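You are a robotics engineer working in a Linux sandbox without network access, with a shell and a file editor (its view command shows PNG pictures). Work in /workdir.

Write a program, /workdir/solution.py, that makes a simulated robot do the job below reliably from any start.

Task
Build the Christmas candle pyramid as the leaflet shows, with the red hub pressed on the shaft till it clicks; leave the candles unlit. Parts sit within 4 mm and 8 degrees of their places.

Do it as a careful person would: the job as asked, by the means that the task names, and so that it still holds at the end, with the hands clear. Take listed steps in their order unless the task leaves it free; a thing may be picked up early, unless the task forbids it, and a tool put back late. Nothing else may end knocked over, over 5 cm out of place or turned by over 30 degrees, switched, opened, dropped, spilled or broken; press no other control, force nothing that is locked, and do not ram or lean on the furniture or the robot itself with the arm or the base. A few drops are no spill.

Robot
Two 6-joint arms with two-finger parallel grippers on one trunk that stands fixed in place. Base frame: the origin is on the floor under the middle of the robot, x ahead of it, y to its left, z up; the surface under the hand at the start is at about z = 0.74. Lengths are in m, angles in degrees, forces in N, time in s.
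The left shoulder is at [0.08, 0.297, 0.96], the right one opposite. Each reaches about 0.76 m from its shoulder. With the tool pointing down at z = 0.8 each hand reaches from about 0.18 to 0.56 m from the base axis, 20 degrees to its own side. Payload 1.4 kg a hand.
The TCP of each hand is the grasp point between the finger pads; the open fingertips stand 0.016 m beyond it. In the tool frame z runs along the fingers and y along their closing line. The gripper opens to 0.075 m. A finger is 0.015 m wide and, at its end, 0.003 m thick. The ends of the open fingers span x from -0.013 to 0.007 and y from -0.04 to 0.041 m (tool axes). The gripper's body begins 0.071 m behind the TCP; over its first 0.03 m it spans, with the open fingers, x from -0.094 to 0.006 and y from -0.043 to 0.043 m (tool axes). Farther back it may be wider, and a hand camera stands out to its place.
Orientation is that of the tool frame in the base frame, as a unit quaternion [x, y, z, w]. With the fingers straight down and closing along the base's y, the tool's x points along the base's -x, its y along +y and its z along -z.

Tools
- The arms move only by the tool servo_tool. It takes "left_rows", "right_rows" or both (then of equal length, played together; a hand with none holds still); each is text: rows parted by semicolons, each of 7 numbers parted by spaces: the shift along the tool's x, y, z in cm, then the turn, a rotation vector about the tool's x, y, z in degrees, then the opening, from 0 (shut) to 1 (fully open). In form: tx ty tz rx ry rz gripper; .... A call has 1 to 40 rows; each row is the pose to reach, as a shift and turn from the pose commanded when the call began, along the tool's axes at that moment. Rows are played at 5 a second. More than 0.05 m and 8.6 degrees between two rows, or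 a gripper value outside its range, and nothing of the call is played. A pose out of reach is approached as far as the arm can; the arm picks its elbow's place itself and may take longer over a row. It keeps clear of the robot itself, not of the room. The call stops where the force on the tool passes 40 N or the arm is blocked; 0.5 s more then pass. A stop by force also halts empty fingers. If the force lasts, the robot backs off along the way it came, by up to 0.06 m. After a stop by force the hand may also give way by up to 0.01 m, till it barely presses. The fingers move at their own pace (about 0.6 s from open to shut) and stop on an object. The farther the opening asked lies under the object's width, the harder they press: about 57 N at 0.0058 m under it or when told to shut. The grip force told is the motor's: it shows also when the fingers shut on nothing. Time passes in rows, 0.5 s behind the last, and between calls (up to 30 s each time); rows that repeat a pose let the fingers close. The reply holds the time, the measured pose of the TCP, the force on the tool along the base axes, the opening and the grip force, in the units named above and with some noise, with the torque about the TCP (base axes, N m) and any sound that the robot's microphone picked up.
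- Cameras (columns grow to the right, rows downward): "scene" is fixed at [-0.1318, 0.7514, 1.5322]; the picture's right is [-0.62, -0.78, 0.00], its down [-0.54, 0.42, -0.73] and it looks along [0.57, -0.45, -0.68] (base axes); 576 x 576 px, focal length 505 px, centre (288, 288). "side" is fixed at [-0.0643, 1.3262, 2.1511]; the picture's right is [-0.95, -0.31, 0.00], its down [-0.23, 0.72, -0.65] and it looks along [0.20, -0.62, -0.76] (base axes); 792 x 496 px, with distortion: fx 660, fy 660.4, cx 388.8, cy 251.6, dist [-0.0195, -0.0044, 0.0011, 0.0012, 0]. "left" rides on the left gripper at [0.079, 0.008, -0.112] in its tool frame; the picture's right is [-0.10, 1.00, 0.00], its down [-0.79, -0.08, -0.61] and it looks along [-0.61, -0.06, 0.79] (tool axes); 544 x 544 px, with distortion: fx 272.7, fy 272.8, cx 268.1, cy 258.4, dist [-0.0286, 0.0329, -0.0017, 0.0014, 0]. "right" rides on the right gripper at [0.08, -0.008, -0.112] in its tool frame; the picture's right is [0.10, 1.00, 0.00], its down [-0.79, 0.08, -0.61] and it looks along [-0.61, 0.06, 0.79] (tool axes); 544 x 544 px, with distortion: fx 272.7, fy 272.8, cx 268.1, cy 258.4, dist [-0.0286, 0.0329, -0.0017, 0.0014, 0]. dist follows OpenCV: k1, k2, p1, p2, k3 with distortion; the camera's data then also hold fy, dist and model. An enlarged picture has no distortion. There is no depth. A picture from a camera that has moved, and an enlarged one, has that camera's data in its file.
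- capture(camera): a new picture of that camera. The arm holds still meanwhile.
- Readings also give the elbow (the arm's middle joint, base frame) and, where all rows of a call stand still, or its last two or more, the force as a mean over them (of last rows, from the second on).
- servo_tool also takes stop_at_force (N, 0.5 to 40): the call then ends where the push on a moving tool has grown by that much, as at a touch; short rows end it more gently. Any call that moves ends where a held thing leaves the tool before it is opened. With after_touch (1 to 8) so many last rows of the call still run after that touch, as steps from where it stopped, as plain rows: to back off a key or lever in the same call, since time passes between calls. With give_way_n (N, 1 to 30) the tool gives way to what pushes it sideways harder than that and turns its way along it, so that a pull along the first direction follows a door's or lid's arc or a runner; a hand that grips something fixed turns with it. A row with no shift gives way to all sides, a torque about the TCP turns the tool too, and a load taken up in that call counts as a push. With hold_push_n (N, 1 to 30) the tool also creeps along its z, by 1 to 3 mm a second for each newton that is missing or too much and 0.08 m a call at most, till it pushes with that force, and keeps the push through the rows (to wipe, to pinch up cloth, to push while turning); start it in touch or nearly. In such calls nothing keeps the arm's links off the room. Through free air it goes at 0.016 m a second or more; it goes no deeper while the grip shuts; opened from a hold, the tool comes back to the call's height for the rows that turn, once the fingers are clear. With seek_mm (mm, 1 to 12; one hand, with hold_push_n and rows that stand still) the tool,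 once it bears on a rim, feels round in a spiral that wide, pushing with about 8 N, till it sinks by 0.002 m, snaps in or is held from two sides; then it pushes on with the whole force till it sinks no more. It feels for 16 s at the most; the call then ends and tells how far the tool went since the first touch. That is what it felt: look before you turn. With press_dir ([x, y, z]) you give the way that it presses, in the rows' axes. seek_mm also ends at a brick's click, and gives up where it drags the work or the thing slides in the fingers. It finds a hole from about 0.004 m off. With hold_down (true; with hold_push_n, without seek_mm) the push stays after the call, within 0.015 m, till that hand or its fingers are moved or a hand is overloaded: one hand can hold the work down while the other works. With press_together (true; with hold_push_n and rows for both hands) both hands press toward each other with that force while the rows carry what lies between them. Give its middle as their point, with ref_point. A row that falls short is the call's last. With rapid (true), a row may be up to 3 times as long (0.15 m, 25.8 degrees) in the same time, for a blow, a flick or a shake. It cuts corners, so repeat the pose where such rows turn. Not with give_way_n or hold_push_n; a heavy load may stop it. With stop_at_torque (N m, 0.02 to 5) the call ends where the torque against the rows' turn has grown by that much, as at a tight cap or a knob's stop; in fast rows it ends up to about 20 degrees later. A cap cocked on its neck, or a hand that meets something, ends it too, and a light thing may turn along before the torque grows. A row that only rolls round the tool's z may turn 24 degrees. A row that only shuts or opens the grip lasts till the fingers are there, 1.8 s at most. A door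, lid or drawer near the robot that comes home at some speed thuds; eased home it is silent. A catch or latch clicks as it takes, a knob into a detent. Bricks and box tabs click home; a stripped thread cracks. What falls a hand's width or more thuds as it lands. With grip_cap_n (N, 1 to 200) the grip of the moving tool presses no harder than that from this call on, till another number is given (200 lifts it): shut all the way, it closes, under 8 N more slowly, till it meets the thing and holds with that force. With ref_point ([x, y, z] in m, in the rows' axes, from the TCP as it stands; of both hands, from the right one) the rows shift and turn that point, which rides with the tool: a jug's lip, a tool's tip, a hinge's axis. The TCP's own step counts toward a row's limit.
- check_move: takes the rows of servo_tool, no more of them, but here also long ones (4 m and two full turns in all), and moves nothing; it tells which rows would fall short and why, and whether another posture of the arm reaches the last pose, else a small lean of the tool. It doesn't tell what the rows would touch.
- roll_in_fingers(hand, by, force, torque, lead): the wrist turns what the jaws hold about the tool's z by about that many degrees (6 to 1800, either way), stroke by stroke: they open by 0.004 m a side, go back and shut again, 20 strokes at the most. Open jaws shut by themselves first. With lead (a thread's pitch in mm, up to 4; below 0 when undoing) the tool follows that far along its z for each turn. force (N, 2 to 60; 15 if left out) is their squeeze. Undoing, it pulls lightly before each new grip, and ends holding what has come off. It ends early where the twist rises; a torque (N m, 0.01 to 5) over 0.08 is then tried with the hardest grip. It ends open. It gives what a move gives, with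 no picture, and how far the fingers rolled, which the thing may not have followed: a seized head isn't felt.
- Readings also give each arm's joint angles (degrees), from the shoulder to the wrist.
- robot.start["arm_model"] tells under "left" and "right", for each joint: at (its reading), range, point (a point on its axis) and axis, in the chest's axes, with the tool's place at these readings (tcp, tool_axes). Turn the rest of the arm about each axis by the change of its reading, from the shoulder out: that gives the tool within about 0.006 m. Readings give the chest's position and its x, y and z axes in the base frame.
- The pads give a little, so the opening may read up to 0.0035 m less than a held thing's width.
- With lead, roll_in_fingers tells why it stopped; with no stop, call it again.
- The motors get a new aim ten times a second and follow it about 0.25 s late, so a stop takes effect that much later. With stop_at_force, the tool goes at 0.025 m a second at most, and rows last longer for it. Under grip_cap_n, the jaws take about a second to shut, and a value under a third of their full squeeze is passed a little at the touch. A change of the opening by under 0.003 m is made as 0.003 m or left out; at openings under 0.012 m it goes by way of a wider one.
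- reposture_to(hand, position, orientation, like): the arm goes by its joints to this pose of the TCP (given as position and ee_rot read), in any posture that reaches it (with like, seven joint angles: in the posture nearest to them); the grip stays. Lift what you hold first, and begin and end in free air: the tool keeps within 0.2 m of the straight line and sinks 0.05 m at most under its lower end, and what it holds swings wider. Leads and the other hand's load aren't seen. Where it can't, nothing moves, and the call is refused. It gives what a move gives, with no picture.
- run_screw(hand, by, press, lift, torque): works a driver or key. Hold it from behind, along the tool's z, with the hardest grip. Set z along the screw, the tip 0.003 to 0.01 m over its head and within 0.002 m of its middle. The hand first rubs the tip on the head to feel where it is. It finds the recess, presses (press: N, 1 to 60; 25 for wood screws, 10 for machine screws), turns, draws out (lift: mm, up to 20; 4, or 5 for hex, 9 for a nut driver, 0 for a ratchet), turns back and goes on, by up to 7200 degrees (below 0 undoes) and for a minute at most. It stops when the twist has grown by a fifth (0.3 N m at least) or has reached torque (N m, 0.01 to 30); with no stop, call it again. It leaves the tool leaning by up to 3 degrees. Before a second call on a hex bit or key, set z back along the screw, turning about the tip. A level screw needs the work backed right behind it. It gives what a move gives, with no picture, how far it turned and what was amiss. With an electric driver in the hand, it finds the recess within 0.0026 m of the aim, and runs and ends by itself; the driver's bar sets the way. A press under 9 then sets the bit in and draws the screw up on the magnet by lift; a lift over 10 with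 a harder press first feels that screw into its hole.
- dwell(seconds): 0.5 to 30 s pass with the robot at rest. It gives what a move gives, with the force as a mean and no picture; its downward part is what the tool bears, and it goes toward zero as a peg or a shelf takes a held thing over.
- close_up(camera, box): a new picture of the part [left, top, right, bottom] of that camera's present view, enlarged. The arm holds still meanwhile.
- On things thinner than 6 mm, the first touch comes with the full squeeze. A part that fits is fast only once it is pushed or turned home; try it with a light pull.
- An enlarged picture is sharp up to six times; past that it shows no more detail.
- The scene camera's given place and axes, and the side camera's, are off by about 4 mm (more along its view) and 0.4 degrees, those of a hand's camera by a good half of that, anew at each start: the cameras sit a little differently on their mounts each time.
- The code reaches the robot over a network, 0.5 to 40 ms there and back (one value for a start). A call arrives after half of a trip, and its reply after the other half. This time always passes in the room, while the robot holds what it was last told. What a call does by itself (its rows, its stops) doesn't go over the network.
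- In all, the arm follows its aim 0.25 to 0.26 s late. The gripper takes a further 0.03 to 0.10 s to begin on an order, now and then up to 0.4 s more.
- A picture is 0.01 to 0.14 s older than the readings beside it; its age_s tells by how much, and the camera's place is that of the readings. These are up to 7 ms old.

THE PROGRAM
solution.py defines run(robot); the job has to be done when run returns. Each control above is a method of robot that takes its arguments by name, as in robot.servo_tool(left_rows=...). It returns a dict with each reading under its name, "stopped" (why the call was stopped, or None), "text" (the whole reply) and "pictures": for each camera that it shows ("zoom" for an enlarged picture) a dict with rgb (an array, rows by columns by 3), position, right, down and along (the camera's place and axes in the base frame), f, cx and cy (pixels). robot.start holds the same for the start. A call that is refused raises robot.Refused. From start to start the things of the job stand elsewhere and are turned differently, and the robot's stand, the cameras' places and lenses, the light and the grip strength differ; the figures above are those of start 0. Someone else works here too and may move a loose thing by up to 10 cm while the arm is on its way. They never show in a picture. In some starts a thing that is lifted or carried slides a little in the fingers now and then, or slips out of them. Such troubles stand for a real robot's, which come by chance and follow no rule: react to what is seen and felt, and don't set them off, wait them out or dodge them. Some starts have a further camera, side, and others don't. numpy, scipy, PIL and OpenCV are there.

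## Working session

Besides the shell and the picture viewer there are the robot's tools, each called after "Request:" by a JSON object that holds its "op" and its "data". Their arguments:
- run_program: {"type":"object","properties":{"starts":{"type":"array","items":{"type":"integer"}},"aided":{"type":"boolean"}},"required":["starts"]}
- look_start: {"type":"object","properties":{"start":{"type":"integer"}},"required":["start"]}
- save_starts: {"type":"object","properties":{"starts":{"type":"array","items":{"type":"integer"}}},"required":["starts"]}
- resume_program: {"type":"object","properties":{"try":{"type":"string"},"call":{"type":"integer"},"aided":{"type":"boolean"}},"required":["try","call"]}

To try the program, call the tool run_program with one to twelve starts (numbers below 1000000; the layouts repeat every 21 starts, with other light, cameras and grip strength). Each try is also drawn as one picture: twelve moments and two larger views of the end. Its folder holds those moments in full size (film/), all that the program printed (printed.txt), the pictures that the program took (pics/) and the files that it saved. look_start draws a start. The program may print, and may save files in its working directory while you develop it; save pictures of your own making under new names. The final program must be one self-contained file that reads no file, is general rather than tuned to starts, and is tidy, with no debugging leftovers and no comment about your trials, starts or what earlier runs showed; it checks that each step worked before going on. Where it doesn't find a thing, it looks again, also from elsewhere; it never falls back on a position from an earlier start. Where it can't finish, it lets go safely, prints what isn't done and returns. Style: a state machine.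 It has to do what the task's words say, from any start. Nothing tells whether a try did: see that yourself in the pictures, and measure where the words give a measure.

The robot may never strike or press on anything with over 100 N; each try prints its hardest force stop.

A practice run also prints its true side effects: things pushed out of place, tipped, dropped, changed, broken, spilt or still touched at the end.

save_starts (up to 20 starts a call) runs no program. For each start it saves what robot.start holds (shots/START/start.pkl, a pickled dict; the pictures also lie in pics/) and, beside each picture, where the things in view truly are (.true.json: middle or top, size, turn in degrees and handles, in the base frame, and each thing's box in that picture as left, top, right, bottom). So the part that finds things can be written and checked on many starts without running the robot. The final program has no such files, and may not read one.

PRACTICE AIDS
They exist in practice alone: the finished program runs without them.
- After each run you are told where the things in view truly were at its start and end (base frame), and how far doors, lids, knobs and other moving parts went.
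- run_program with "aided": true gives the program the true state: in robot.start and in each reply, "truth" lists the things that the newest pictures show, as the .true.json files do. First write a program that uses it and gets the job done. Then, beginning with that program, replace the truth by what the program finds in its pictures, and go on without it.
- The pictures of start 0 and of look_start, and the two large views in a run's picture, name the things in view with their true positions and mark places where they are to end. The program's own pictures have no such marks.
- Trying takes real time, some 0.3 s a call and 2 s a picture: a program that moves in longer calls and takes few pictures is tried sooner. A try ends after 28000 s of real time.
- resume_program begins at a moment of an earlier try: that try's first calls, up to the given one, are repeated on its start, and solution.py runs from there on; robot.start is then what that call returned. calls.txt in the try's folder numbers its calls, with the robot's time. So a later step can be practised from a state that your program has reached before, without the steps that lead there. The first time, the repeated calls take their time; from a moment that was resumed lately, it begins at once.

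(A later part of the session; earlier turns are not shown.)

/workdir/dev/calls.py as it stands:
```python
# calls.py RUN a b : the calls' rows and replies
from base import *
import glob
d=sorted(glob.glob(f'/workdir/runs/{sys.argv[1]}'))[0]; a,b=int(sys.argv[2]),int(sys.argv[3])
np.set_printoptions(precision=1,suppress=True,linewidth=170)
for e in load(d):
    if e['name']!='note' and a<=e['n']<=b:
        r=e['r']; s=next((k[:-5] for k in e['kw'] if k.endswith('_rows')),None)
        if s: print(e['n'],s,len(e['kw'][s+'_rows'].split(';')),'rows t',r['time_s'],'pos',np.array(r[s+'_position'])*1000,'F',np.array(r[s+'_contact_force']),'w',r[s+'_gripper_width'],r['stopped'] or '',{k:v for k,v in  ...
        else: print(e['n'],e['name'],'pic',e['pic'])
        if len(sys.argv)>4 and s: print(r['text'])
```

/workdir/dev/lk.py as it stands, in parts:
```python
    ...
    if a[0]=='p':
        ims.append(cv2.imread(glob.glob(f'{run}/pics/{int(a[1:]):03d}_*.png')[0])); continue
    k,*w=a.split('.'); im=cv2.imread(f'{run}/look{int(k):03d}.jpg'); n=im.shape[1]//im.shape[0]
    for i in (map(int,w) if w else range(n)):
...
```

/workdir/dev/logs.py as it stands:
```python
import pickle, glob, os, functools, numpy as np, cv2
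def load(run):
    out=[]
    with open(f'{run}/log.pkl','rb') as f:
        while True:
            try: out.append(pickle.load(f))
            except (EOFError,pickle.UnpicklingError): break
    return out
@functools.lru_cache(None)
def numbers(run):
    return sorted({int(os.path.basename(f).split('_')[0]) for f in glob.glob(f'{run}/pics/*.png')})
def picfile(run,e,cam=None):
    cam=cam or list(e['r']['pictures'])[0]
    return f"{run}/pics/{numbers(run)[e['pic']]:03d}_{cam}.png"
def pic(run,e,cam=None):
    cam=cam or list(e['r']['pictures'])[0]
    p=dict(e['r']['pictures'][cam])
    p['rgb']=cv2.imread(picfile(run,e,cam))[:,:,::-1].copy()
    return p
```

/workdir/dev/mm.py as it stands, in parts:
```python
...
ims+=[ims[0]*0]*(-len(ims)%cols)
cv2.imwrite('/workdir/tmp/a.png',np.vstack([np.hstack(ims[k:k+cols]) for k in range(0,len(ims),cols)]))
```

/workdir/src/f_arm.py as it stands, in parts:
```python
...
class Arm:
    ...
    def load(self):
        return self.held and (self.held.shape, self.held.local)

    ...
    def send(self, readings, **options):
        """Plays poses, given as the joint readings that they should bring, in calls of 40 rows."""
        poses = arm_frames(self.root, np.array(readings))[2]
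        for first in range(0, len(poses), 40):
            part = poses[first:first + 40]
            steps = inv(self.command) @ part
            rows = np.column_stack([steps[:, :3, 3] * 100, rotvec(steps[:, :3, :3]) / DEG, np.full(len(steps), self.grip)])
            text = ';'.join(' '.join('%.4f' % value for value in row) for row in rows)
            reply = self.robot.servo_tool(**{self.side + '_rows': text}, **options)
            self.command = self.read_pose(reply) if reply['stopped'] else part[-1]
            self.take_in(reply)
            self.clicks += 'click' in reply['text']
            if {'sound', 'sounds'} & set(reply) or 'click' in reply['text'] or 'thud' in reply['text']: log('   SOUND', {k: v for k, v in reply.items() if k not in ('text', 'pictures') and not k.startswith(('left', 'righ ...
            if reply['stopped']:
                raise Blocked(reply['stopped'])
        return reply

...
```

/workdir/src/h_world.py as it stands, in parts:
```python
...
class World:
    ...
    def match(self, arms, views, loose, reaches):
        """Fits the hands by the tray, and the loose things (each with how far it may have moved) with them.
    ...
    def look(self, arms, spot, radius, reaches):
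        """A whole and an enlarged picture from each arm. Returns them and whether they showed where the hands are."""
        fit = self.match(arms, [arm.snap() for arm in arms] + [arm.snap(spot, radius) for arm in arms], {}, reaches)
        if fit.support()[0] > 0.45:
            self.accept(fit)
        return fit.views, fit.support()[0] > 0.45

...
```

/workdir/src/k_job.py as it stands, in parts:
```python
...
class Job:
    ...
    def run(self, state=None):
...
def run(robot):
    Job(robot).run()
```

```bash
cd /workdir/dev && export OMP_NUM_THREADS=1; python3 calls.py 031_start12 756 757 1 | grep -v "^chest\|^head\|torque\|grip"; cat > t2.py <<'E'
from base import *
import glob,re,collections
C=collections.Counter()
for d in sorted(glob.glob('/workdir/runs/031_*')):
    for e in load(d):
        if e['name']=='servo_tool':
            for l in e['r']['text'].split('\n'):
                if not re.match(r'(time_s|left_|right_|chest|head|(left|right) joints allow|stops so far)',l): C[re.sub(r'[-\d.]+','#',l)]+=1; print(d[-7:],e['n'],l[:200]) if 'force on the tool' not in l else 0
for k,v in C.items(): print(v,k[:250])
E
python3 t2.py
```

```text
756 right 40 rows t 888.1 pos [ 380.5  223.6 1056.3] F [ 0.1 -0.3 -2.3] w 0.0275  
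time_s: 888.1
left_position: [0.5409, 0.2567, 0.8512]
left_ee_rot: [0.719, -0.678, 0.115, 0.1]
left_contact_force: [0.0, -1.0, -1.4]
left_joint angles: [-5.8, 52.4, 0.0, 63.0, 64.7, 72.5, 87.6]
left_elbow: [0.2881, 0.323, 1.121]
right_position: [0.3805, 0.2236, 1.0563]
right_ee_rot: [0.379, 0.665, 0.441, 0.469]
right_contact_force: [0.1, -0.3, -2.3]
right_joint angles: [68.7, 32.7, 0.0, 85.6, -11.4, 144.0, 86.7]
right_elbow: [0.1189, -0.1481, 1.182]
right hand out of reach, approached as far as the arm can: row 8 (row 8: the arm would meet the other arm; short by 0.021 m and 1.0 degrees)
right joints allow a turn about the tool's z of: [0.0, -60.0]
757 right 4 rows t 889.5 pos [ 347.   273.4 1004.9] F [-0.1 -2.7  1.8] w 0.0275  
time_s: 889.5
left_position: [0.541, 0.2567, 0.8513]
left_ee_rot: [0.719, -0.678, 0.115, 0.1]
left_contact_force: [-0.2, 0.0, -1.5]
left_joint angles: [-5.9, 52.4, 0.0, 62.9, 64.7, 72.5, 87.6]
left_elbow: [0.2881, 0.323, 1.121]
right_position: [0.347, 0.2734, 1.0049]
right_ee_rot: [0.28, 0.707, 0.508, 0.403]
right_contact_force: [-0.1, -2.7, 1.8]
right_joint angles: [69.8, 38.7, 0.0, 90.2, -27.1, 129.3, 80.7]
right_elbow: [0.1241, -0.1258, 1.1661]
right joints allow a turn about the tool's z of: [0.0, -50.0]
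start12 756 right hand out of reach, approached as far as the arm can: row 8 (row 8: the arm would meet the other arm; short by 0.021 m and 1.0 degrees)
start12 758 left hand out of reach, approached as far as the arm can: row 5 (row 5: the arm would meet the other arm; short by 0.009 m and 2.0 degrees)
start12 763 right hand out of reach, approached as far as the arm can: row 3 (row 3: the arm would meet the other arm; short by 0.017 m and 4.0 degrees)
start12 768 left hand out of reach, approached as far as the arm can: row 3 (row 3: joint 4 at its end (1 is at the shoulder); short by 0.008 m and 4.0 degrees)
start12 771 left hand out of reach, approached as far as the arm can: row 2 (row 2: joint 4 at its end (1 is at the shoulder); short by 0.015 m and 7.0 degrees)
start12 774 left hand out of reach, approached as far as the arm can: row 6 (row 6: joint 6 at its end (1 is at the shoulder); short by 0.001 m and 6.0 degrees)
start12 783 left hand out of reach, approached as far as the arm can: row 5 (row 5: joint 4 at its end (1 is at the shoulder); short by 0.019 m and 6.0 degrees)
start12 786 left hand out of reach, approached as far as the arm can: row 2 (row 2: joint 4 at its end (1 is at the shoulder); short by 0.024 m and 7.0 degrees)
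start12 787 right hand out of reach, approached as far as the arm can: row 11 (row 11: the arm is stretched; short by 0.026 m and 3.0 degrees)
start12 791 right hand out of reach, approached as far as the arm can: row 14 (row 14: the arm is stretched; short by 0.007 m and 4.0 degrees)
start12 794 right hand out of reach, approached as far as the arm can: row 20 (row 20: joint 6 at its end (1 is at the shoulder); short by 0.002 m and 6.0 degrees)
start12 804 right hand out of reach, approached as far as the arm can: row 8 (row 8: the arm would meet the other arm; short by 0.004 m and 1.0 degrees)
start12 805 right hand out of reach, approached as far as the arm can: row 1 (row 1: the arm would meet the other arm; short by 0.006 m and 2.0 degrees)
start12 806 right hand out of reach, approached as far as the arm can: row 1 (row 1: the arm would meet the other arm; short by 0.021 m and 4.0 degrees)
start12 807 left hand out of reach, approached as far as the arm can: row 1 (row 1: the arm would meet the other arm; short by 0.013 m and 7.0 degrees)
start12 810 left hand out of reach, approached as far as the arm can: row 1 (row 1: joint 4 at its end (1 is at the shoulder); short by 0.025 m and 4.0 degrees)
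start12 813 left hand out of reach, approached as far as the arm can: row 1 (row 1: the arm would meet the other arm; short by 0.018 m and 6.0 degrees)
start12 816 left hand out of reach, approached as far as the arm can: row 1 (row 1: joint 4 at its end (1 is at the shoulder); short by 0.021 m and 3.0 degrees)
start12 819 left hand out of reach, approached as far as the arm can: row 1 (row 1: joint 4 at its end (1 is at the shoulder); short by 0.015 m and 6.0 degrees)
start12 822 left hand out of reach, approached as far as the arm can: row 1 (row 1: joint 4 at its end (1 is at the shoulder); short by 0.024 m and 3.0 degrees)
start12 825 left hand out of reach, approached as far as the arm can: row 1 (row 1: joint 4 at its end (1 is at the shoulder); short by 0.013 m and 6.0 degrees)
start12 826 right hand out of reach, approached as far as the arm can: row 1 (row 1: the arm would meet the other arm; short by 0.007 m and 1.0 degrees)
start12 830 right hand out of reach, approached as far as the arm can: row 4 (row 4: the arm is stretched; short by 0.019 m and 3.0 degrees)
start12 833 right hand out of reach, approached as far as the arm can: row 14 (row 14: joint 6 at its end (1 is at the shoulder); short by 0.011 m and 9.0 degrees)
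start12 836 right hand out of reach, approached as far as the arm can: row 3 (row 3: joint 6 at its end (1 is at the shoulder); short by 0.027 m and 5.0 degrees)
start12 839 right hand out of reach, approached as far as the arm can: row 6 (row 6: the arm would meet the other arm; short by 0.012 m and 5.0 degrees)
start12 843 right hand out of reach, approached as far as the arm can: row 11 (row 11: the arm is stretched; short by 0.009 m and 1.0 degrees)
start12 844 right hand out of reach, approached as far as the arm can: row 1 (row 1: the arm is stretched; short by 0.006 m and 1.0 degrees)
start19 1234 heard: snap
start19 1262 left hand out of reach, approached as far as the arm can: row 15 (row 15: joint 4 at its end (1 is at the shoulder); short by 0.006 m and 1.0 degrees)
start19 1287 stopped in row 5 (left hand): the held thing left the tool; the commanded pose is now the measured one
_start2 775 heard: snap
_start9 758 heard: snap
7 right hand out of reach, approached as far as the arm can: row # (row #: the arm would meet the other arm; short by # m and # degrees)
3 left hand out of reach, approached as far as the arm can: row # (row #: the arm would meet the other arm; short by # m and # degrees)
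11 left hand out of reach, approached as far as the arm can: row # (row #: joint # at its end (# is at the shoulder); short by # m and # degrees)
5 right hand out of reach, approached as far as the arm can: row # (row #: the arm is stretched; short by # m and # degrees)
3 right hand out of reach, approached as far as the arm can: row # (row #: joint # at its end (# is at the shoulder); short by # m and # degrees)
3 heard: snap
7 stopped in row # (left hand): the force on the tool passed its limit at # N (the readings are from after the stop); the commanded pose is now the measured one
1 stopped in row # (left hand): the held thing left the tool; the commanded pose is now the measured one
```

```bash
cd /workdir && for k in 0 2 7 9 12 19; do echo "## $k"; grep -B4 "trouble Lost" runs/031_start$k/dev.txt | grep -v "^--" | cut -c1-110 | grep -v "^   [a-z]\|^=="; done
```

```text
## 0
     look 64 WIDE tray 0.86/536 | l  -4.3  -1.4  -3.1  -0.3   0.6  -0.3 m37 | r   1.2  -0.1  -1.4  -0.1   0.0 
       tree      0.48/366  -0.2  -0.1  -3.8  -1.2  -5.4  -2.2 | sd   0.5   0.3   0.3   2.8   0.9   4.6
       turntable 0.79/530  -0.1   0.0   0.2   0.1  -0.1   0.1 | sd   0.2   0.3   0.2   0.2   0.2   3.2
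       base      0.91/666   0.6   0.0  -0.0   0.0   0.0   0.1 | sd   0.2   0.3   0.0   0.0   0.0   0.1
!! trouble Lost('the tree is not where it was') 
## 2
     look 114 tray 0.75/535 | l   0.1  -0.1  -0.1  -0.0   0.2  -0.1 m2
       candle    0.38/40   -6.1  -1.7  -2.1   0.9  -6.1   0.1 | sd   0.9   0.3   1.7   0.7   0.5   1.5
     look 115 WIDE tray 0.81/535 | l   0.1   0.4  -0.9   0.1   0.2  -0.0 m4
       candle    0.42/43   -8.3  -2.5   0.4   3.1  -8.6   3.1 | sd   2.6   0.5   4.7   2.0   0.9   4.6
!! trouble Lost('the candle is not where it was') 
     look 173 tray 0.61/197 | l  -3.0  -0.6   0.3  -0.0  -0.1  -0.2 m11
       hub       0.00/347  -0.9  -1.0   0.9  -0.2  -0.1   0.0 | sd   1.4   2.1   0.9   1.3   1.3   2.5
     look 174 WIDE tray 0.61/196 | l  -2.9  -0.6   0.3  -0.0  -0.1  -0.2 m11
       hub       0.01/349  -0.3  -3.0   0.8  -0.1  -0.1  -0.0 | sd   2.2   4.6   1.4   1.5   1.6   6.3
!! trouble Lost('the hub is not where it was') 
## 7
     look 44 tray 0.67/342 | l   0.2  -0.3   0.4   0.0   0.1  -0.0 m2
       tree      0.36/284  -0.1  -0.0  -0.3  -0.4   0.2   0.0 | sd   0.3   0.4   0.8   0.6   0.5   2.5
     look 45 WIDE tray 0.69/343 | l   0.2  -0.2   0.4  -0.0   0.1  -0.1 m2
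       tree      0.43/281  -0.7  -0.2  -0.7  -0.8   1.9   1.7 | sd   0.4   0.4   1.0   0.8   0.6   6.8
!! trouble Lost('the tree is not where it was') 
     look 150 tray 0.91/440 | l   1.4  -0.1   3.2  -0.2  -0.4   0.0 m66
       base      0.87/463  -0.0   0.1  -0.0   0.0   0.0   0.1 | sd   0.2   0.3   0.0   0.0   0.0   0.1
!! trouble Lost('the base is not where it was') 
## 9
     look 121 tray 0.78/562 | l   0.3   0.4   0.1  -0.1   0.2  -0.0 m3
       candle    0.35/37   -6.7  -1.7  -1.9   1.0  -6.8   0.2 | sd   0.9   0.4   1.7   0.7   0.5   1.5
     look 122 WIDE tray 0.77/563 | l   0.3   0.3   0.2  -0.1   0.2  -0.0 m3
       candle    0.38/37   -6.8  -1.9  -1.7   1.6  -7.2   0.6 | sd   2.9   0.5   5.3   1.9   1.1   4.7
!! trouble Lost('the candle is not where it was') 
     look 149 tray 0.73/542 | l   0.3   0.1  -0.3  -0.0   0.1  -0.1 m1
       candle    0.35/43   -6.2  -1.9  -2.0   1.3  -5.9   0.3 | sd   0.9   0.3   1.7   0.7   0.5   1.5
     look 150 WIDE tray 0.73/542 | l   0.4   0.1  -0.2  -0.0   0.1  -0.1 m1
       candle    0.43/49   -8.5  -2.3   0.6   2.3 -10.7   1.5 | sd   2.3   0.4   4.1   2.1   0.7   4.4
!! trouble Lost('the candle is not where it was') 
## 12
     look 41 tray 0.54/335 | l   0.2  -0.1  -0.2   0.1   0.0  -0.0 m1
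       tree      0.42/284   0.1   0.0  -0.5  -0.0   0.0  -0.0 | sd   0.3   0.4   0.8   0.5   0.5   2.5
     look 42 WIDE tray 0.55/335 | l   0.2  -0.2  -0.3   0.1   0.0  -0.0 m1
       tree      0.43/286   0.1   0.0  -0.8  -0.1   0.1   0.3 | sd   0.4   0.4   1.0   0.6   0.6   7.4
!! trouble Lost('the tree is not where it was') 
     look 86 tray 0.48/225 | l  -0.3   0.0  -0.1   0.0  -0.0  -0.1 m1
       tree      0.32/208   4.3   1.0   3.5  -0.4   4.6  -0.4 | sd   0.7   0.6   1.1   1.0   0.7   1.4
     look 87 WIDE tray 0.48/226 | l  -0.3   0.0  -0.1   0.0  -0.0  -0.1 m1
       tree      0.45/204   0.1   0.9   0.3  -0.4  -9.6   0.7 | sd   0.8   0.7   1.2   3.4   0.6   3.9
!! trouble Lost('the tree is not where it was') 
     look 117 tray 0.39/170 | r   1.7  -3.3   1.5   0.0  -0.2  -0.2 m15
       tree      0.12/220   0.1  -0.1   0.1  -0.0   0.0  -0.1 | sd   0.6   0.7   1.3   1.4   1.4   1.8
     look 118 WIDE tray 0.39/170 | r   1.7  -3.3   1.5   0.0  -0.2  -0.2 m15
       tree      0.12/220   0.2  -0.2   0.0  -0.0  -0.0  -0.4 | sd   0.7   0.9   1.5   1.7   1.7   2.6
!! trouble Lost('the tree is not where it was') 
     look 208 tray 0.54/428 | l   1.7   0.2   0.4   0.1  -0.3   0.3 m7
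       base      0.09/463   4.4   1.0  -0.0   0.0   0.0  -2.9 | sd   0.3   0.5   0.0   0.0   0.0   0.4
     look 209 WIDE tray 0.53/429 | l   1.8   0.2   0.5   0.1  -0.3   0.3 m7
       base      0.12/404   8.7  -4.4  -0.0   0.0   0.0  -9.8 | sd   0.3   0.5   0.0   0.0   0.0   0.3
!! trouble Lost('the base is not where it was') 
## 19
     look 19 tray 0.92/378 | l   1.1   0.6   0.9   0.0  -0.2   0.0 m5
       base      0.92/561   0.1   0.1  -0.0   0.0   0.0   0.0 | sd   0.2   0.3   0.1   0.0   0.0   0.1
!! trouble Lost('the base is not where it was') 
```

```bash
cd /workdir && cat > dev/lm.py <<'E'
# lm.py SIZE COLS run:look[.view] ... -> tmp/a.png
import sys,cv2,glob,numpy as np
size=int(sys.argv[1]); cols=int(sys.argv[2]); ims=[]
for arg in sys.argv[3:]:
    if ':' in arg: r,a=arg.split(':'); run='/workdir/runs/'+r
    else: a=arg
    if a[0]=='p':
        ims.append(cv2.imread(glob.glob(f'{run}/pics/{int(a[1:]):03d}_*.png')[0])); continue
    k,*w=a.split('.'); im=cv2.imread(f'{run}/look{int(k):03d}.jpg'); n=im.shape[1]//im.shape[0]
    for i in (map(int,w) if w else range(n)):
        t=im[:,i*im.shape[0]:(i+1)*im.shape[0]].copy(); cv2.putText(t,f'{run.split("start")[1]}:{k}.{i}',(4,20),0,.7,(0,255,255),2); ims.append(t)
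ims=[cv2.resize(i,(size,size),interpolation=cv2.INTER_AREA) for i in ims]; ims+=[ims[0]*0]*(-len(ims)%cols)
cv2.imwrite('/workdir/tmp/a.png',np.vstack([np.hstack(ims[k:k+cols]) for k in range(0,len(ims),cols)]))
E
rm -f tmp/a.png; python3 dev/lm.py 400 4 031_start0:63.2 63.3 031_start2:114.1 113.1 031_start7:44.1 031_start12:41.1 86.1 117.1
```

```text
(no output)
```

```bash
cd /workdir && cat src/d_see.py
```

```text
# ---------------------------------------------------------------------------------------------
# Seeing: frames with uncertain poses are fitted so that their shapes' edges lie on the pictures'.
# ---------------------------------------------------------------------------------------------

def spread(shift, turn):
    """A pose's covariance from its deviations in millimetres and degrees, for all axes or each."""
    return np.diag(np.concatenate([np.ones(3) * shift * MM, np.ones(3) * turn * DEG]) ** 2 + 1e-12)


class Frame:
    """A pose within a parent frame, perhaps with a shape."""

    def __init__(self, local, parent=None, shape=None):
        self.local, self.parent, self.shape = np.array(local), parent, shape

    @property
    def T(self):
        return self.local if self.parent is None else self.parent.T @ self.local

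    @property
    def middle(self):
        return apply(self.T, self.shape.centre)

    def chain(self):
        return [self] + (self.parent.chain() if self.parent else [])

    def attach(self, parent):
        self.local = self.T if parent is None else inv(parent.T) @ self.T
        self.parent = parent


def camera_pose(picture):
    u, _, v = np.linalg.svd(np.column_stack([picture['right'], picture['down'], picture['along']]))
    return pose(picture['position'], u @ v)


def log_colour(rgb):
    """Brightness, warmth (red over blue) and hue (purple over green), all as logarithms."""
    return np.log(rgb + np.float32(8)) @ np.float32([(1 / 3, 1, 1), (1 / 3, 0, -2), (1 / 3, -1, 1)])


GREY = 140
CONTRAST = np.float32((1, 1.4, 1.4))
COLOUR_RANGES = np.float32([
    [(2.8, 0.4, 0.04), (5.5, 1.3, 0.42)],        # TEAK
    [(3.4, 0.3, -0.22), (5.6, 1.08, 0.0)],       # PINE
    [(2.8, 0.75, 0.75), (5.2, 2.2, 2.2)],        # RED
    [(2.6, -0.25, -1.6), (4.7, 0.15, -0.7)],     # GREEN
    [(4.2, 0.04, -0.05), (6.0, 0.18, 0.05)],     # WHITE
    [(1.0, 0.0, -0.1), (4.5, 0.2, 0.12)],        # BLACK
    [(1.0, -0.25, -0.12), (5.5, 0.04, 0.06)],    # TRAY
    [(1.0, -1.0, -1.0), (3.9, 2.2, 2.2)],        # HOLE
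    [(4.0, 0.0, -0.65), (6.0, 1.3, 0.05)],       # BRASS
    [(3.5, 0.8, -0.25), (5.4, 2.0, 0.35)]])      # ORANGE


def resemblance(logs, stuff, softness=(0.4, 0.14, 0.1)):
    """How well balanced colours suit a stuff, from 0 to 1."""
    ranges = COLOUR_RANGES[stuff]
    excess = np.maximum(np.maximum(ranges[..., 0, :] - logs, logs - ranges[..., 1, :]), 0)
    return 1 / (1 + excess ** 2 @ np.float32(softness) ** -2)


class View:
    """A picture and the frame of its camera. Pixels here are those of a lens without distortion.
    The gain, once it is known, makes the tray a neutral GREY."""

    def __init__(self, picture, camera, gain=None):
        self.camera, self.gain, self.blinds = camera, gain, []
        self.rgb = np.asarray(picture['rgb'], np.uint8)
        self.size = vec(*self.rgb.shape[1::-1])
        self.focal = vec(picture['f'], picture.get('fy', picture['f']))
        self.middle = vec(picture['cx'], picture['cy'])
        self.dist = picture.get('dist')
        self.levels = [self.rgb]

    def keep(self, blinds):
        """Fixes the camera where it is now, with the solids that are in its way and may move on."""
        self.camera, self.blinds = Frame(self.camera.T), [Frame(solid.T, None, solid.shape) for solid in blinds]
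        return self

    def shows(self, points, solids=()):
        shown = self.inside(self.pixels(points)[0], 5)
        for solid in [*self.blinds, *solids]:
            back, margin = inv(solid.T), 2 * MM if solid in self.blinds else -0.2 * MM
            shown[shown] = ~solid.shape.hides(apply(back, self.camera.T[:3, 3]), apply(back, points[shown]), margin)
        return shown

    def pixels(self, points):
        seen = apply(inv(self.camera.T), points)
        depth = np.maximum(seen[..., 2], 1e-3)
        return seen[..., :2] / depth[..., None] * self.focal + self.middle, depth

    def rays(self, pixels):
        flat = (pixels - self.middle) / self.focal
        return unit(np.concatenate([flat, np.ones(flat.shape[:-1] + (1,))], -1) @ self.camera.T[:3, :3].T)

    def on_level(self, pixels, z):
        rays, eye = self.rays(pixels), self.camera.T[:3, 3]
        return eye + rays * ((z - eye[2]) / np.minimum(rays[..., 2:], -1e-3))

    def inside(self, pixels, border=0):
        return ((pixels > border) & (pixels < self.size - border)).all(-1)

    def distorted(self, pixels):
        if self.dist is None:
            return pixels
        k1, k2, p1, p2, k3 = self.dist
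        x, y = np.moveaxis(np.clip((pixels - self.middle) / self.focal, -2, 2), -1, 0)
        r2 = x * x + y * y
        scale = 1 + r2 * (k1 + r2 * (k2 + r2 * k3))
        return np.stack([x * scale + 2 * p1 * x * y + p2 * (r2 + 2 * x * x),
                         y * scale + 2 * p2 * x * y + p1 * (r2 + 2 * y * y)], -1) * self.focal + self.middle

    def sample(self, pixels, level=0):
        """Colours at a two-dimensional array of pixels, blurred by halving the picture level times."""
        while len(self.levels) <= level:
            self.levels.append(cv2.pyrDown(self.levels[-1]))
        where = ((self.distorted(pixels) - 0.5) / 2 ** level).astype(np.float32)
        colours = cv2.remap(self.levels[level], where, None, cv2.INTER_LINEAR, borderMode=cv2.BORDER_REPLICATE)
        return np.float32(colours) if self.gain is None else colours * self.gain

    def balance(self, tray):
        """Sets the gain from the brighter of the greyish pixels on the tray's top."""
        self.gain = None
        pixels = self.pixels(apply(tray.T, tray.shape.skin[np.abs(tray.shape.skin[:, 2]) < 0.1 * MM]))[0]
        colours = self.sample(pixels[self.inside(pixels, 5)][None])[0]
        logs = log_colour(colours)
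        self.gain = GREY / np.median(colours[(norm(logs[:, 1:]) < 0.4) & (logs[:, 0] > np.percentile(logs[:, 0], 40))], 0)
        return self.gain


class Outline:
    """The points of some frames' edges that show in a view."""

    def __init__(self, view, frames, solids, spacing=5.0, most=150):
        self.view = view
        eye = view.camera.T[:3, 3]
        found = []
        for k, frame in enumerate(frames):
            T = frame.T
            local, tangent, own, other, lottery = frame.shape.outline(apply(inv(T), eye))
            point = apply(T, local)
            pixel, depth = view.pixels(point)
            step = view.pixels(point + tangent @ T[:3, :3].T * frame.shape.spacing * MM)[0] - pixel
            chance = np.where(view.inside(pixel, 5) & (depth > 0.03), norm(step) / spacing, 0)
            limit = most * (3 if frame.shape.radius > 0.1 else 1.5)
            keep = lottery < chance * min(1, limit / max(chance.sum(), 1))
            found.append((local[keep], point[keep], unit(step[keep]), own[keep], other[keep], np.full(keep.sum(), k)))
        local, point, tangent, own, other, owner = (np.concatenate(column) for column in zip(*found))
        shown = np.ones(len(point), bool)
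        for solid in [*solids, *view.blinds]:
            back = inv(solid.T)
            mine = owner == (frames.index(solid) if solid in frames else -1)
            for group, margin in ((mine, -0.25 * MM), (~mine, getattr(solid, 'blur', 0.6 * MM))):
                i = np.flatnonzero(group & shown)
                if len(i):
                    shown[i] = ~solid.shape.hides(apply(back, eye), apply(back, point[i]), margin)
        self.frames = frames
        self.local, self.tangent, self.own, self.other, self.owner = (
            column[shown] for column in (local, tangent, own, other, owner))
        self.normal = self.tangent[:, ::-1] * (-1, 1)
        self.pixel, self.depth = view.pixels(point[shown])

    def __len__(self):
        return len(self.owner)

    def points(self):
        poses = np.array([frame.T for frame in self.frames])[self.owner]
        return np.einsum('pij,pj->pi', poses[:, :3, :3], self.local) + poses[:, :3, 3]

    def linearise(self, free):
        """How far each point has moved along its normal, and how that changes with the free frames."""
        view, points = self.view, self.points()
        pixel, depth = view.pixels(points)
        scaled = self.normal * view.focal
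        slope = np.column_stack([scaled, -(self.normal * (pixel - view.middle)).sum(1)]) / depth[:, None]
        slope = slope @ view.camera.T[:3, :3].T
        jacobian = np.zeros((len(points), 6 * len(free)))
        chains, watcher = [frame.chain() for frame in self.frames], view.camera.chain()
        for k, frame in enumerate(free):
            sign = (np.array([frame in chain for chain in chains], int) - (frame in watcher))[self.owner]
            i = np.flatnonzero(sign)
            if len(i):
                axes = frame.parent.T[:3, :3] if frame.parent else np.eye(3)
                push = slope[i] * sign[i, None]
                jacobian[i, 6 * k:6 * k + 3] = push @ axes
                jacobian[i, 6 * k + 3:6 * k + 6] = np.cross(points[i] - frame.T[:3, 3], push) @ axes
        return ((pixel - self.pixel) * self.normal).sum(1), jacobian

    def measure(self, reach):
        """Finds the three likeliest edges within reach pixels across each point."""
        level = int(np.clip(math.ceil(math.log2(max(reach, 1) / 14)), 0, 3))
        self.reach, self.stride = reach, 2 ** level
        stride = self.stride
        half = math.ceil(reach / stride) + 3
        line = self.pixel[:, None] + np.arange(-half, half + 1)[:, None] * stride * self.normal[:, None]
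        before, middle, after = (self.view.sample(line + k * stride * self.tangent[:, None], level)
                                 for k in (-1.5, 0, 1.5))
        colour = (before + middle + after) / 3
        slope = norm(colour[:, 2:] - colour[:, :-2])
        sideways = norm(after - before)[:, 2:-2] * (2 / 3)
        left, peak, right = slope[:, :-2], slope[:, 1:-1], slope[:, 2:]
        logs = log_colour(colour)
        inner, outer = logs[:, :-4], logs[:, 4:]
        contrast = norm((outer - inner) * CONTRAST)
        score = contrast ** 2 / (contrast ** 2 + 0.15 ** 2) * peak ** 2 / (peak ** 2 + 4 * sideways ** 2 + 25)
        own, other = self.own[:, None], self.other[:, None]
        score *= np.where(own == HOLE, np.clip((outer[..., 0] - inner[..., 0]) / 0.2, 0.1, 1), 1)
        if self.view.gain is not None:
            beyond = resemblance(outer, np.where(other < 0, own, other))
            score *= np.where(own == HOLE, 1, resemblance(inner, own)) * np.where(other >= 0, beyond, 1 - 0.35 * beyond * (own != TRAY))
        score *= (peak > left) & (peak >= right) & self.view.inside(line[:, 2:-2], 2 * stride)
        offset = np.arange(2 - half, half - 1) + (right - left) / np.maximum(2 * (2 * peak - left - right), 1e-6)
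        best = np.argsort(-score, 1)[:, :3]
        self.score = np.take_along_axis(score, best, 1)
        self.offset = np.where(self.score > 0, np.take_along_axis(offset, best, 1), 0) * stride


class Fit:
    """Moves the free frames (a dict of each to its covariance) to match the views, pass by pass.
    Each pass looks for edges within its reach, in millimetres."""

    def __init__(self, views, frames, solids, free, reaches=(4, 1.5), most=150):
        self.free, self.rng = list(free), np.random.default_rng(0)
        priors = [frame.local.copy() for frame in self.free]
        self.information = np.zeros((6 * len(free),) * 2)
        for k, frame in enumerate(self.free):
            self.information[6 * k:6 * k + 6, 6 * k:6 * k + 6] = np.linalg.inv(free[frame])
        self.covariance = np.linalg.inv(self.information)
        for reach in reaches:
            self.outlines = [o for o in (Outline(view, frames, solids, most=most) for view in views) if len(o)]
            if not self.outlines:
                break
            for o in self.outlines:
                o.measure(max(3.0, reach * MM * o.view.focal[0] / np.median(o.depth)))
            self.gather(frames)
            for shares in ((0.5, 0.35, 0.25, 0.18), (0.12, 0.12)):
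                moved, jacobian = (np.concatenate(c) for c in zip(*(o.linearise(self.free) for o in self.outlines)))
                wish = np.concatenate([gap(frame.local, prior) for frame, prior in zip(self.free, priors)])
                miss, step = self.offset - moved[:, None], np.zeros(len(wish))
                if reach > 2 and len(shares) > 2:
                    for k in range(0, len(wish), 6):
                        step[k:k + 6] = self.explore(jacobian[:, k:k + 6], miss - (jacobian @ step)[:, None],
                                                     self.information[k:k + 6, k:k + 6], wish[k:k + 6])
                    shares = shares[2:]
                steps, stiffness = self.descend(step[None], slice(None), jacobian, miss, self.information, wish, shares)
                self.covariance = np.linalg.inv(stiffness[0])
                for frame, step in zip(self.free, steps.reshape(-1, 6)):
                    frame.local = nudged(frame.local, step)
            miss = (miss - (jacobian @ steps[0])[:, None]) / np.maximum(1.2 * self.stride, reach / 4 * self.scale)[:, None]
            self.marks = (self.score * np.exp(-0.5 * miss ** 2)).max(1)
        self.frames = frames

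    def gather(self, frames):
        """Pools the outlines' measurements. The errors of a shape don't average out over its points."""
        self.offset, self.score, self.owner = (np.concatenate([getattr(o, name) for o in self.outlines])
                                               for name in ('offset', 'score', 'owner'))
        self.reach, self.stride = (np.concatenate([np.full(len(o), getattr(o, name)) for o in self.outlines])
                                   for name in ('reach', 'stride'))
        self.scale = np.concatenate([o.view.focal[0] * MM / o.depth for o in self.outlines])
        worth = np.array([40 if frame.shape.radius > 0.1 else 20 for frame in frames])
        self.crowd = np.maximum(np.bincount(self.owner, minlength=len(frames)) / worth, 1)[self.owner]

    def likelihood(self, rows, miss, share):
        width = np.maximum(0.8 * self.stride[rows], self.reach[rows] * share)
        return self.score[rows] * np.exp(-0.5 * (miss / width[:, None]) ** 2), width

    def descend(self, steps, rows, jacobian, miss, information, wish, shares):
        """Improves several steps at once, trusting the edges within ever smaller shares of the reach."""
        for share in shares:
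            belief, width = self.likelihood(rows, miss - (steps @ jacobian.T)[..., None], share)
            noise = (1.5 * width) ** 2 + (0.3 * self.scale[rows]) ** 2 * self.crowd[rows]
            belief /= (belief.sum(-1, keepdims=True) + 0.08) * noise[:, None]
            stiffness = information + (jacobian.T * belief.sum(-1)[:, None]) @ jacobian
            pull = information @ wish + (belief * miss).sum(-1) @ jacobian
            steps = np.linalg.solve(stiffness, pull[..., None])[..., 0]
        return steps, stiffness

    def explore(self, jacobian, miss, information, wish, count=40):
        """The best step for one frame, among those that begin with a few edges drawn by lot."""
        rows = np.flatnonzero(jacobian.any(1) & (self.score[:, 0] > 0.15))
        if len(rows) < 8:
            return np.zeros(6)
        rows = rows[::1 + len(rows) // 300]
        jacobian, miss, score = jacobian[rows], miss[rows], self.score[rows]
        point, which = np.divmod(self.rng.choice(score.size, (count, 5), p=score.ravel() / score.sum()), 3)
        slopes = jacobian[point] / self.stride[rows][point, None] / 2
        pull = information @ wish + np.einsum('hpd,hp->hd', slopes, miss[point, which] / self.stride[rows][point] / 2)
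        steps = np.linalg.solve(information + np.swapaxes(slopes, 1, 2) @ slopes, pull[..., None])[..., 0]
        steps[0] = self.descend(np.zeros((1, 6)), rows, jacobian, miss, information, wish, (0.5, 0.35))[0]
        steps = self.descend(steps, rows, jacobian, miss, information, wish, (0.25, 0.18, 0.12))[0]
        belief = self.likelihood(rows, miss - (steps @ jacobian.T)[..., None], 0.1)[0].sum(-1)
        strain = np.einsum('hi,ij,hj->h', steps - wish, information, steps - wish)
        return steps[(np.log(belief + 0.08).sum(1) * min(1, 80 / len(rows)) - 6 * np.log1p(strain / 12)).argmax()]

    def support(self, frame=None):
        """The share of the frame's visible edge points that found an edge, and their number."""
        if not self.outlines:
            return 0.0, 0
        marks = self.marks if frame is None else self.marks[self.owner == self.frames.index(frame)]
        return (marks > 0.25).sum() / max(len(marks), 1), len(marks)

    def spread(self, frame):
        k = 6 * self.free.index(frame)
        return self.covariance[k:k + 6, k:k + 6]
```

View /workdir/tmp/a.png

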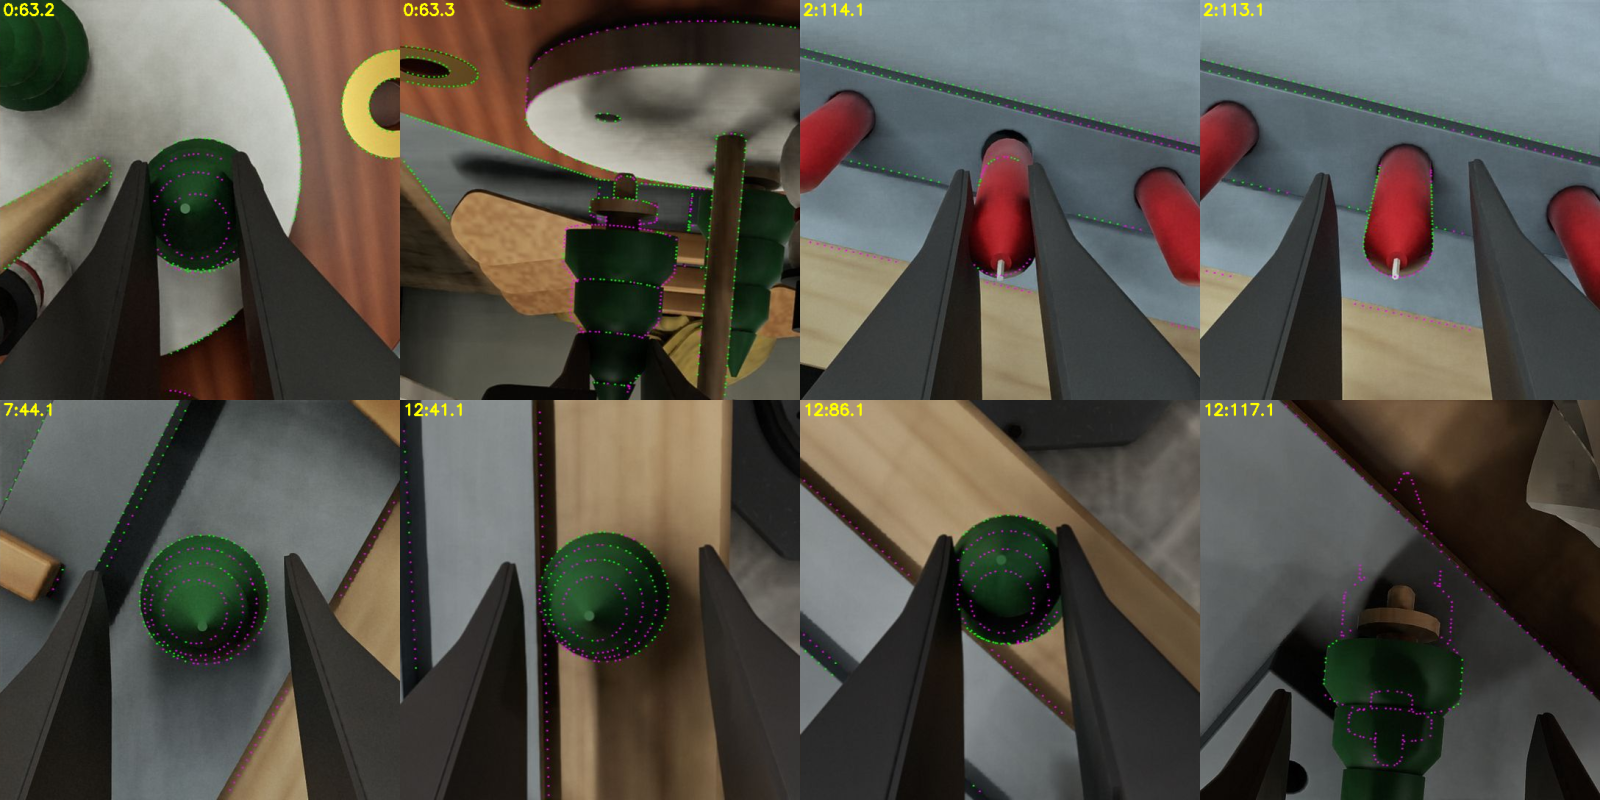

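```bash
cd /workdir && sed -n '/^def best_views/,$p' src/e_find.py; grep -n "def outline" -A38 src/b_shape.py; grep -n "def hides" -A22 src/b_shape.py
```

```text
def best_views(views, frame, count):
    """The sharpest views of a frame, no two from the same place."""
    points, chosen = apply(frame.T, frame.shape.corners[::3]), {}
    sharpness = [view.shows(points).mean() ** 2 * view.focal[0] / np.median(norm(points - view.camera.T[:3, 3])) for view in views]
    for k in np.argsort(sharpness)[::-1]:
        if sharpness[k] > 0 and len(chosen) < count:
            chosen.setdefault(views[k].camera.T.tobytes(), views[k])
    return list(chosen.values())


def spin_scores(T, spots, views, solids):
    """How well some spots of colour, in the frame T, match the views at each of the SPINS about its z."""
    places, stuff = (np.array(column) for column in zip(*spots))
    points = apply(T @ pose(rotation=rz(SPINS)), places)
    score = np.zeros(len(SPINS))
    for view in views:
        shown = view.shows(points.reshape(-1, 3), solids).reshape(points.shape[:2])
        match = resemblance(log_colour(view.sample(view.pixels(points)[0])), stuff, (0.3, 0.1, 0.1))
        score += ((match - 0.3) * shown).sum(1)
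    return (score + np.roll(score, 1) + np.roll(score, -1)) / 3


def respin(frame, scores):
    """Turns a frame about its z to the best of the SPINS. Returns the scores as seen from there."""
    best = np.argmax(scores - 0.02 * np.abs(SPINS))
    frame.local = frame.local @ pose(rotation=rz(SPINS[best]))
    return np.roll(scores, -best)


def overlap(a, b, depth=2.5 * MM):
    return a.shape.distance(apply(inv(a.T) @ b.T, b.shape.skin[::3])).min() < -depth or (
        a.shape is b.shape and norm(a.middle - b.middle) < 12 * MM)


def refine(frame, views, solids, doubt, reaches, any_spin=True):
    """Fits a frame to views that were kept. Returns the share of its edges that they bear out, and their merit."""
    upright = frame.T[2, 2] > 0.9995 and not frame.shape.flat
    centre = Frame(frame.T @ pose(frame.shape.centre))
    frame.attach(centre)
    free = {centre: spread(doubt, vec(0.05, 0.05, 2) * doubt if upright else 2 * doubt)}
    if frame.shape.spots and any_spin:
        Fit(views, [frame], solids + [frame], free, reaches[:2])
        respin(frame, spin_scores(frame.T, frame.shape.spots, views, solids + [frame]))
        reaches = reaches[1:]
    share, count = Fit(views, [frame], solids + [frame], free, reaches).support()
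    frame.attach(None)
    frame.seen = share, count
    return share * min(1, count / 120), (share - 0.55) * math.sqrt(count) - 0.5 * (frame.T[2, 2] < -0.6)


def twins(frame):
    """Poses with nearly the same outline: a flat part turned over, the squat hub upright at any turn."""
    shape, poses = frame.shape, []
    if shape.flat:
        poses = [frame.T @ turned(pose(), rx(math.pi), np.median(shape.skin, axis=0))]
    elif shape.symmetry == 6:
        poses = pose(frame.middle - shape.centre if frame.T[2, 2] > 0.9 else frame.middle * (1, 1, 0), rz(np.arange(4) * 15 * DEG))
    return [frame] + [Frame(T, None, shape) for T in poses]


def best_fit(frames, views, solids, doubt, reaches):
    """Refines some frames. Returns the one of most merit and the share of its edges that the views bear out."""
    marks = [refine(frame, views, solids, doubt, reaches) for frame in frames]
    k = np.argmax([merit for _, merit in marks])
    return frames[k], marks[k][0]


def slid_poses(thing, views, rng, count=14):
    """Poses, told by their colours, into which a thing may have slid and swung between the pads that hold it."""
    shape, size = thing.shape, rng.choice((0.15, 0.4, 1), (20000, 1))
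    local = pose(rng.normal(0, 0.6 * shape.radius, (len(size), 3)) * (1, 0, 1) * size, ry(rng.normal(0, size[:, 0]))) @ thing.local
    T = np.float32(thing.parent.T @ local[shape.distance(apply(inv(local), (-0.003, 0, 0.006))) < 4 * MM][:4000])
    points, stuff, weight = probes(shape, rng)
    score = np.zeros(len(T))
    for view in views if len(T) else ():
        pixels = view.pixels(apply(T, points))[0]
        score += (resemblance(log_colour(view.sample(pixels, 1)), stuff, (0.2, 0.04, 0.04)) * view.inside(pixels)) @ weight
    found, corners = [thing.T], shape.corners[::4]
    for guess in T[np.argsort(-score)[:600]]:
        if len(found) < count and norm(apply(np.array(found), corners) - apply(guess, corners)).max(1).min() > 9 * MM:
            found.append(np.float64(guess))
    return found


def detect(kind, count, views, guesses, solids):
    """Up to count frames with the kind's shape that the views bear out and that lie in none of the solids."""
    tried, found = [], []
    for score, T in guesses:
        frame = Frame(T, None, kind.shape)
        if score > 0.15 and len(tried) < kind.tries and sum(norm(frame.middle - other.middle) < 22 * MM for other in tried) < 3 and not any(
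                overlap(frame, other, 6 * MM) for other in solids[1:]):
            tried.append(frame)
    marks = [refine(frame, best_views(views, frame, 3), solids, 4, (9, 6, 3)) for frame in tried]
    for (share, _), frame in sorted(zip(marks, tried), key=lambda item: -item[0][1]):
        if share > 0.3 and len(found) < count and not any(overlap(frame, other) for other in found + solids[1:]):
            frame, share = best_fit(twins(frame), best_views(views, frame, 5), solids + found, 2, (5, 4, 3))
            frame.share = share  # dev
            if share > 0.48:
                found.append(frame)
    return found
154:    def outline(self, eye):
155-        """What shows from eye: points, tangents, the stuff to the left and right (-1: open), and a lottery."""
156-        point, tangent, a, b = (self.edges[:, k:k + 3] for k in (0, 3, 6, 9))
157-        stuff_a, stuff_b = self.edges[:, 12], self.edges[:, 13]
158-        sight = unit(eye - point)
159-        face_a, face_b = (a * sight).sum(1), (b * sight).sum(1)
160-        only_a, only_b = (face_a > 0) & (face_b <= 0), (face_b > 0) & (face_a <= 0)
161-        both = (face_a > 0) & (face_b > 0) & (stuff_b >= 0)
162-        keep = np.flatnonzero(only_a | only_b | both)
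163-        flip = only_b[keep] | (both & (face_a < 0.06) & (face_b > face_a))[keep]
164-        own = np.where(flip & (stuff_b[keep] >= 0), stuff_b[keep], stuff_a[keep])
165-        other = np.where((both & (np.minimum(face_a, face_b) > 0.06))[keep], stuff_b[keep], -1)
166-        found = [(point[keep], tangent[keep] * np.where(flip, -1, 1)[:, None], own, other, keep)]
167-        radius, z, out, up, stuff = self.limbs.T
168-        cosine = (out * radius + up * (z - eye[2])) / (out * max(math.hypot(*eye[:2]), 1e-9))
169-        keep = np.flatnonzero(np.abs(cosine) < 1)
170-        for side in (1, -1):
171-            angle = math.atan2(eye[1], eye[0]) + side * np.arccos(cosine[keep])
172-            way = np.column_stack([np.cos(angle), np.sin(angle)])
173-            found.append((np.column_stack([way * radius[keep, None], z[keep]]),
174-                          side * np.column_stack([-way * up[keep, None], out[keep]]),
175-                          stuff[keep], np.full(len(keep), -1), keep))
176-        point, tangent, own, other, index = (np.concatenate(column) for column in zip(*found))
177-        return point, tangent, own.astype(int), other.astype(int), index * GOLDEN % 1
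178-
179-    def hides(self, eye, points, margin):
180-        """Which points lie behind the solid, grown by margin, as seen from eye."""
181-        rays = points - eye
182-        length = norm(rays)
183-        rays = rays / length[:, None]
184-        centres = self.spheres[:, :3] - eye
185-        along = rays @ centres.T
186-        reach = self.spheres[:, 3] + max(margin, 0) * 1.7
187-        i, k = np.nonzero(((centres ** 2).sum(1) - along ** 2 < reach ** 2) & (along - reach < length[:, None]))
188-        planes = self.planes[k]
189-        rate = np.einsum('pfd,pd->pf', planes[..., :3], rays[i])
190-        cross = (planes[..., 3] + margin - planes[..., :3] @ eye) / np.where(np.abs(rate) < 1e-9, 1e-9, rate)
191-        enter = np.where(rate <= -1e-9, cross, 0).max(1, initial=0)
192-        leave = np.where(rate > -1e-9, cross, np.inf).min(1, initial=np.inf)
179:    def hides(self, eye, points, margin):
180-        """Which points lie behind the solid, grown by margin, as seen from eye."""
181-        rays = points - eye
182-        length = norm(rays)
183-        rays = rays / length[:, None]
184-        centres = self.spheres[:, :3] - eye
185-        along = rays @ centres.T
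186-        reach = self.spheres[:, 3] + max(margin, 0) * 1.7
187-        i, k = np.nonzero(((centres ** 2).sum(1) - along ** 2 < reach ** 2) & (along - reach < length[:, None]))
188-        planes = self.planes[k]
189-        rate = np.einsum('pfd,pd->pf', planes[..., :3], rays[i])
190-        cross = (planes[..., 3] + margin - planes[..., :3] @ eye) / np.where(np.abs(rate) < 1e-9, 1e-9, rate)
191-        enter = np.where(rate <= -1e-9, cross, 0).max(1, initial=0)
192-        leave = np.where(rate > -1e-9, cross, np.inf).min(1, initial=np.inf)
193-        hidden = np.zeros(len(points), bool)
194-        hidden[i[(enter < leave) & (enter < length[i] - 4 * max(margin, 0))]] = True
195-        return hidden
196-
197-    def distance(self, points):
198-        """How far points lie outside the solid (below 0: inside), up to FAR, read from a grid."""
199-        if self.grid is None:
200-            self.step = max(1.0 * MM, np.prod(np.ptp(self.skin, axis=0) + 2 * FAR) ** (1 / 3) / 100)
201-            self.corner = np.float32(self.skin.min(0) - FAR - self.step)
```

```bash
cd /workdir && grep -n "found\|confirm" runs/031_start12/dev.txt | grep "tree\|snowman" | head -20; grep -v "^     " runs/031_start7/dev.txt | sed -n '/cross 12/,/== put call/p' | cut -c1-200 | grep -v confirm | tail -32;  grep -v "^     " runs/031_start19/dev.txt | sed -n '22,40p'
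```

```text
25:   found tree 0.59 [-157.62 -241.86    0.65] tilt 0 yaw -174
26:   found tree 0.51 [-228.57   60.63   -7.45] tilt 0 yaw 104
30:   found snowman 0.79 [-162.46   56.38    4.32] tilt 0 yaw -178
192:   confirm tree 0.68/278 [ 0.02  0.13 -0.26 -0.01 -0.01 -0.01]
193:   confirm tree 0.52/272 [-0.69 -0.08 -0.44 -0.01  0.   -0.02]
204:   confirm snowman 0.53/345 [ 0.04 -0.33  0.33  0.01 -0.    0.44]
205:   confirm snowman 0.51/337 [  -0.16   -0.54    0.47    2.48   -0.21 -147.78]
206:   confirm tree 0.00/289 [-0.23 -0.06  0.06  0.    0.    0.  ]
207:   confirm tree 0.00/344 [0.26 0.23 0.19 0.   0.   0.  ]
208:   found tree 0.55 [-228.79   60.68   -9.73] tilt 0 yaw 16
209:   confirm snowman 0.51/337 [  -0.16   -0.54    0.47    2.48   -0.21 -147.78]
210:   confirm snowman 0.51/337 [  -0.16   -0.54    0.47    2.48   -0.21 -147.78]
211:   confirm snowman 0.51/337 [  -0.16   -0.54    0.47    2.48   -0.21 -147.78]
236:   confirm tree 0.65/232 [ 0.21 -0.32 -0.4   0.   -0.    0.01]
237:   confirm tree 0.56/407 [ 0.25 -0.5   1.51  0.01  0.01 -0.03]
248:   confirm snowman 0.56/352 [   0.     -0.21    0.24    2.49   -0.14 -137.8 ]
358:   confirm tree 0.62/260 [-0.03 -0.17  0.6   0.   -0.    0.01]
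359:   confirm tree 0.09/214 [-3.6  -3.91  0.17  0.18  0.07 -0.32]
370:   confirm snowman 0.58/394 [ 0.02 -0.19  0.3   0.    0.01  0.06]
371:   confirm tree 0.00/409 [0.18 0.15 0.15 0.   0.   0.  ]
   route cross 12.4 [('left', 42, array([-1.,  1., 23.]))] turn 0 0.4s
== take call 498 cpu 96
   grasp miss [0.06 1.16 0.91]
   width 26.5 27.400000000000002
== plan call 510 cpu 96
   route cross 13.0 [] turn 0 0.0s
== put call 510 cpu 96
   found paddle 0.75 [ 26.8  337.29   2.24] tilt 34 yaw -2
== choose call 43 cpu 55
== steer call 43 cpu 55
   stroke base base left lean 21 at [-98.6    3.29  28.52] 0 [-30.77  -9.09   0.  ] share 1.00 12.7
   grasp miss [-2.86  2.11  8.04]
   grasp miss [-2.73  1.98  7.95]
   grasp miss [-2.57  1.82  7.86]
   grasp miss [-2.46  1.8   7.65]
   width 0.0 8.0
!! trouble Lost('the base is not where it was') 
== recover call 62 cpu 56
== survey call 64 cpu 56
   confirm base 0.90/1603 [ 0.02 -0.44  0.1   0.   -0.04  0.08]
   confirm candle 0.88/136 [-0.41  0.11  1.21 -0.01  0.02  0.  ]
   confirm candle 0.86/133 [-0.   -0.17  1.09 -0.    0.    0.  ]
   confirm candle 0.91/74 [-0.41  0.34  1.01  0.01  0.02 -0.01]
   confirm candle 0.88/103 [ 0.07  0.92  0.48 -0.    0.02 -0.01]
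   confirm pillar 0.84/427 [-0.12  0.16  0.03  0.01  0.03  0.11]
   confirm pillar 0.86/431 [-0.16 -0.13  0.28 -0.01  0.03  0.05]
```

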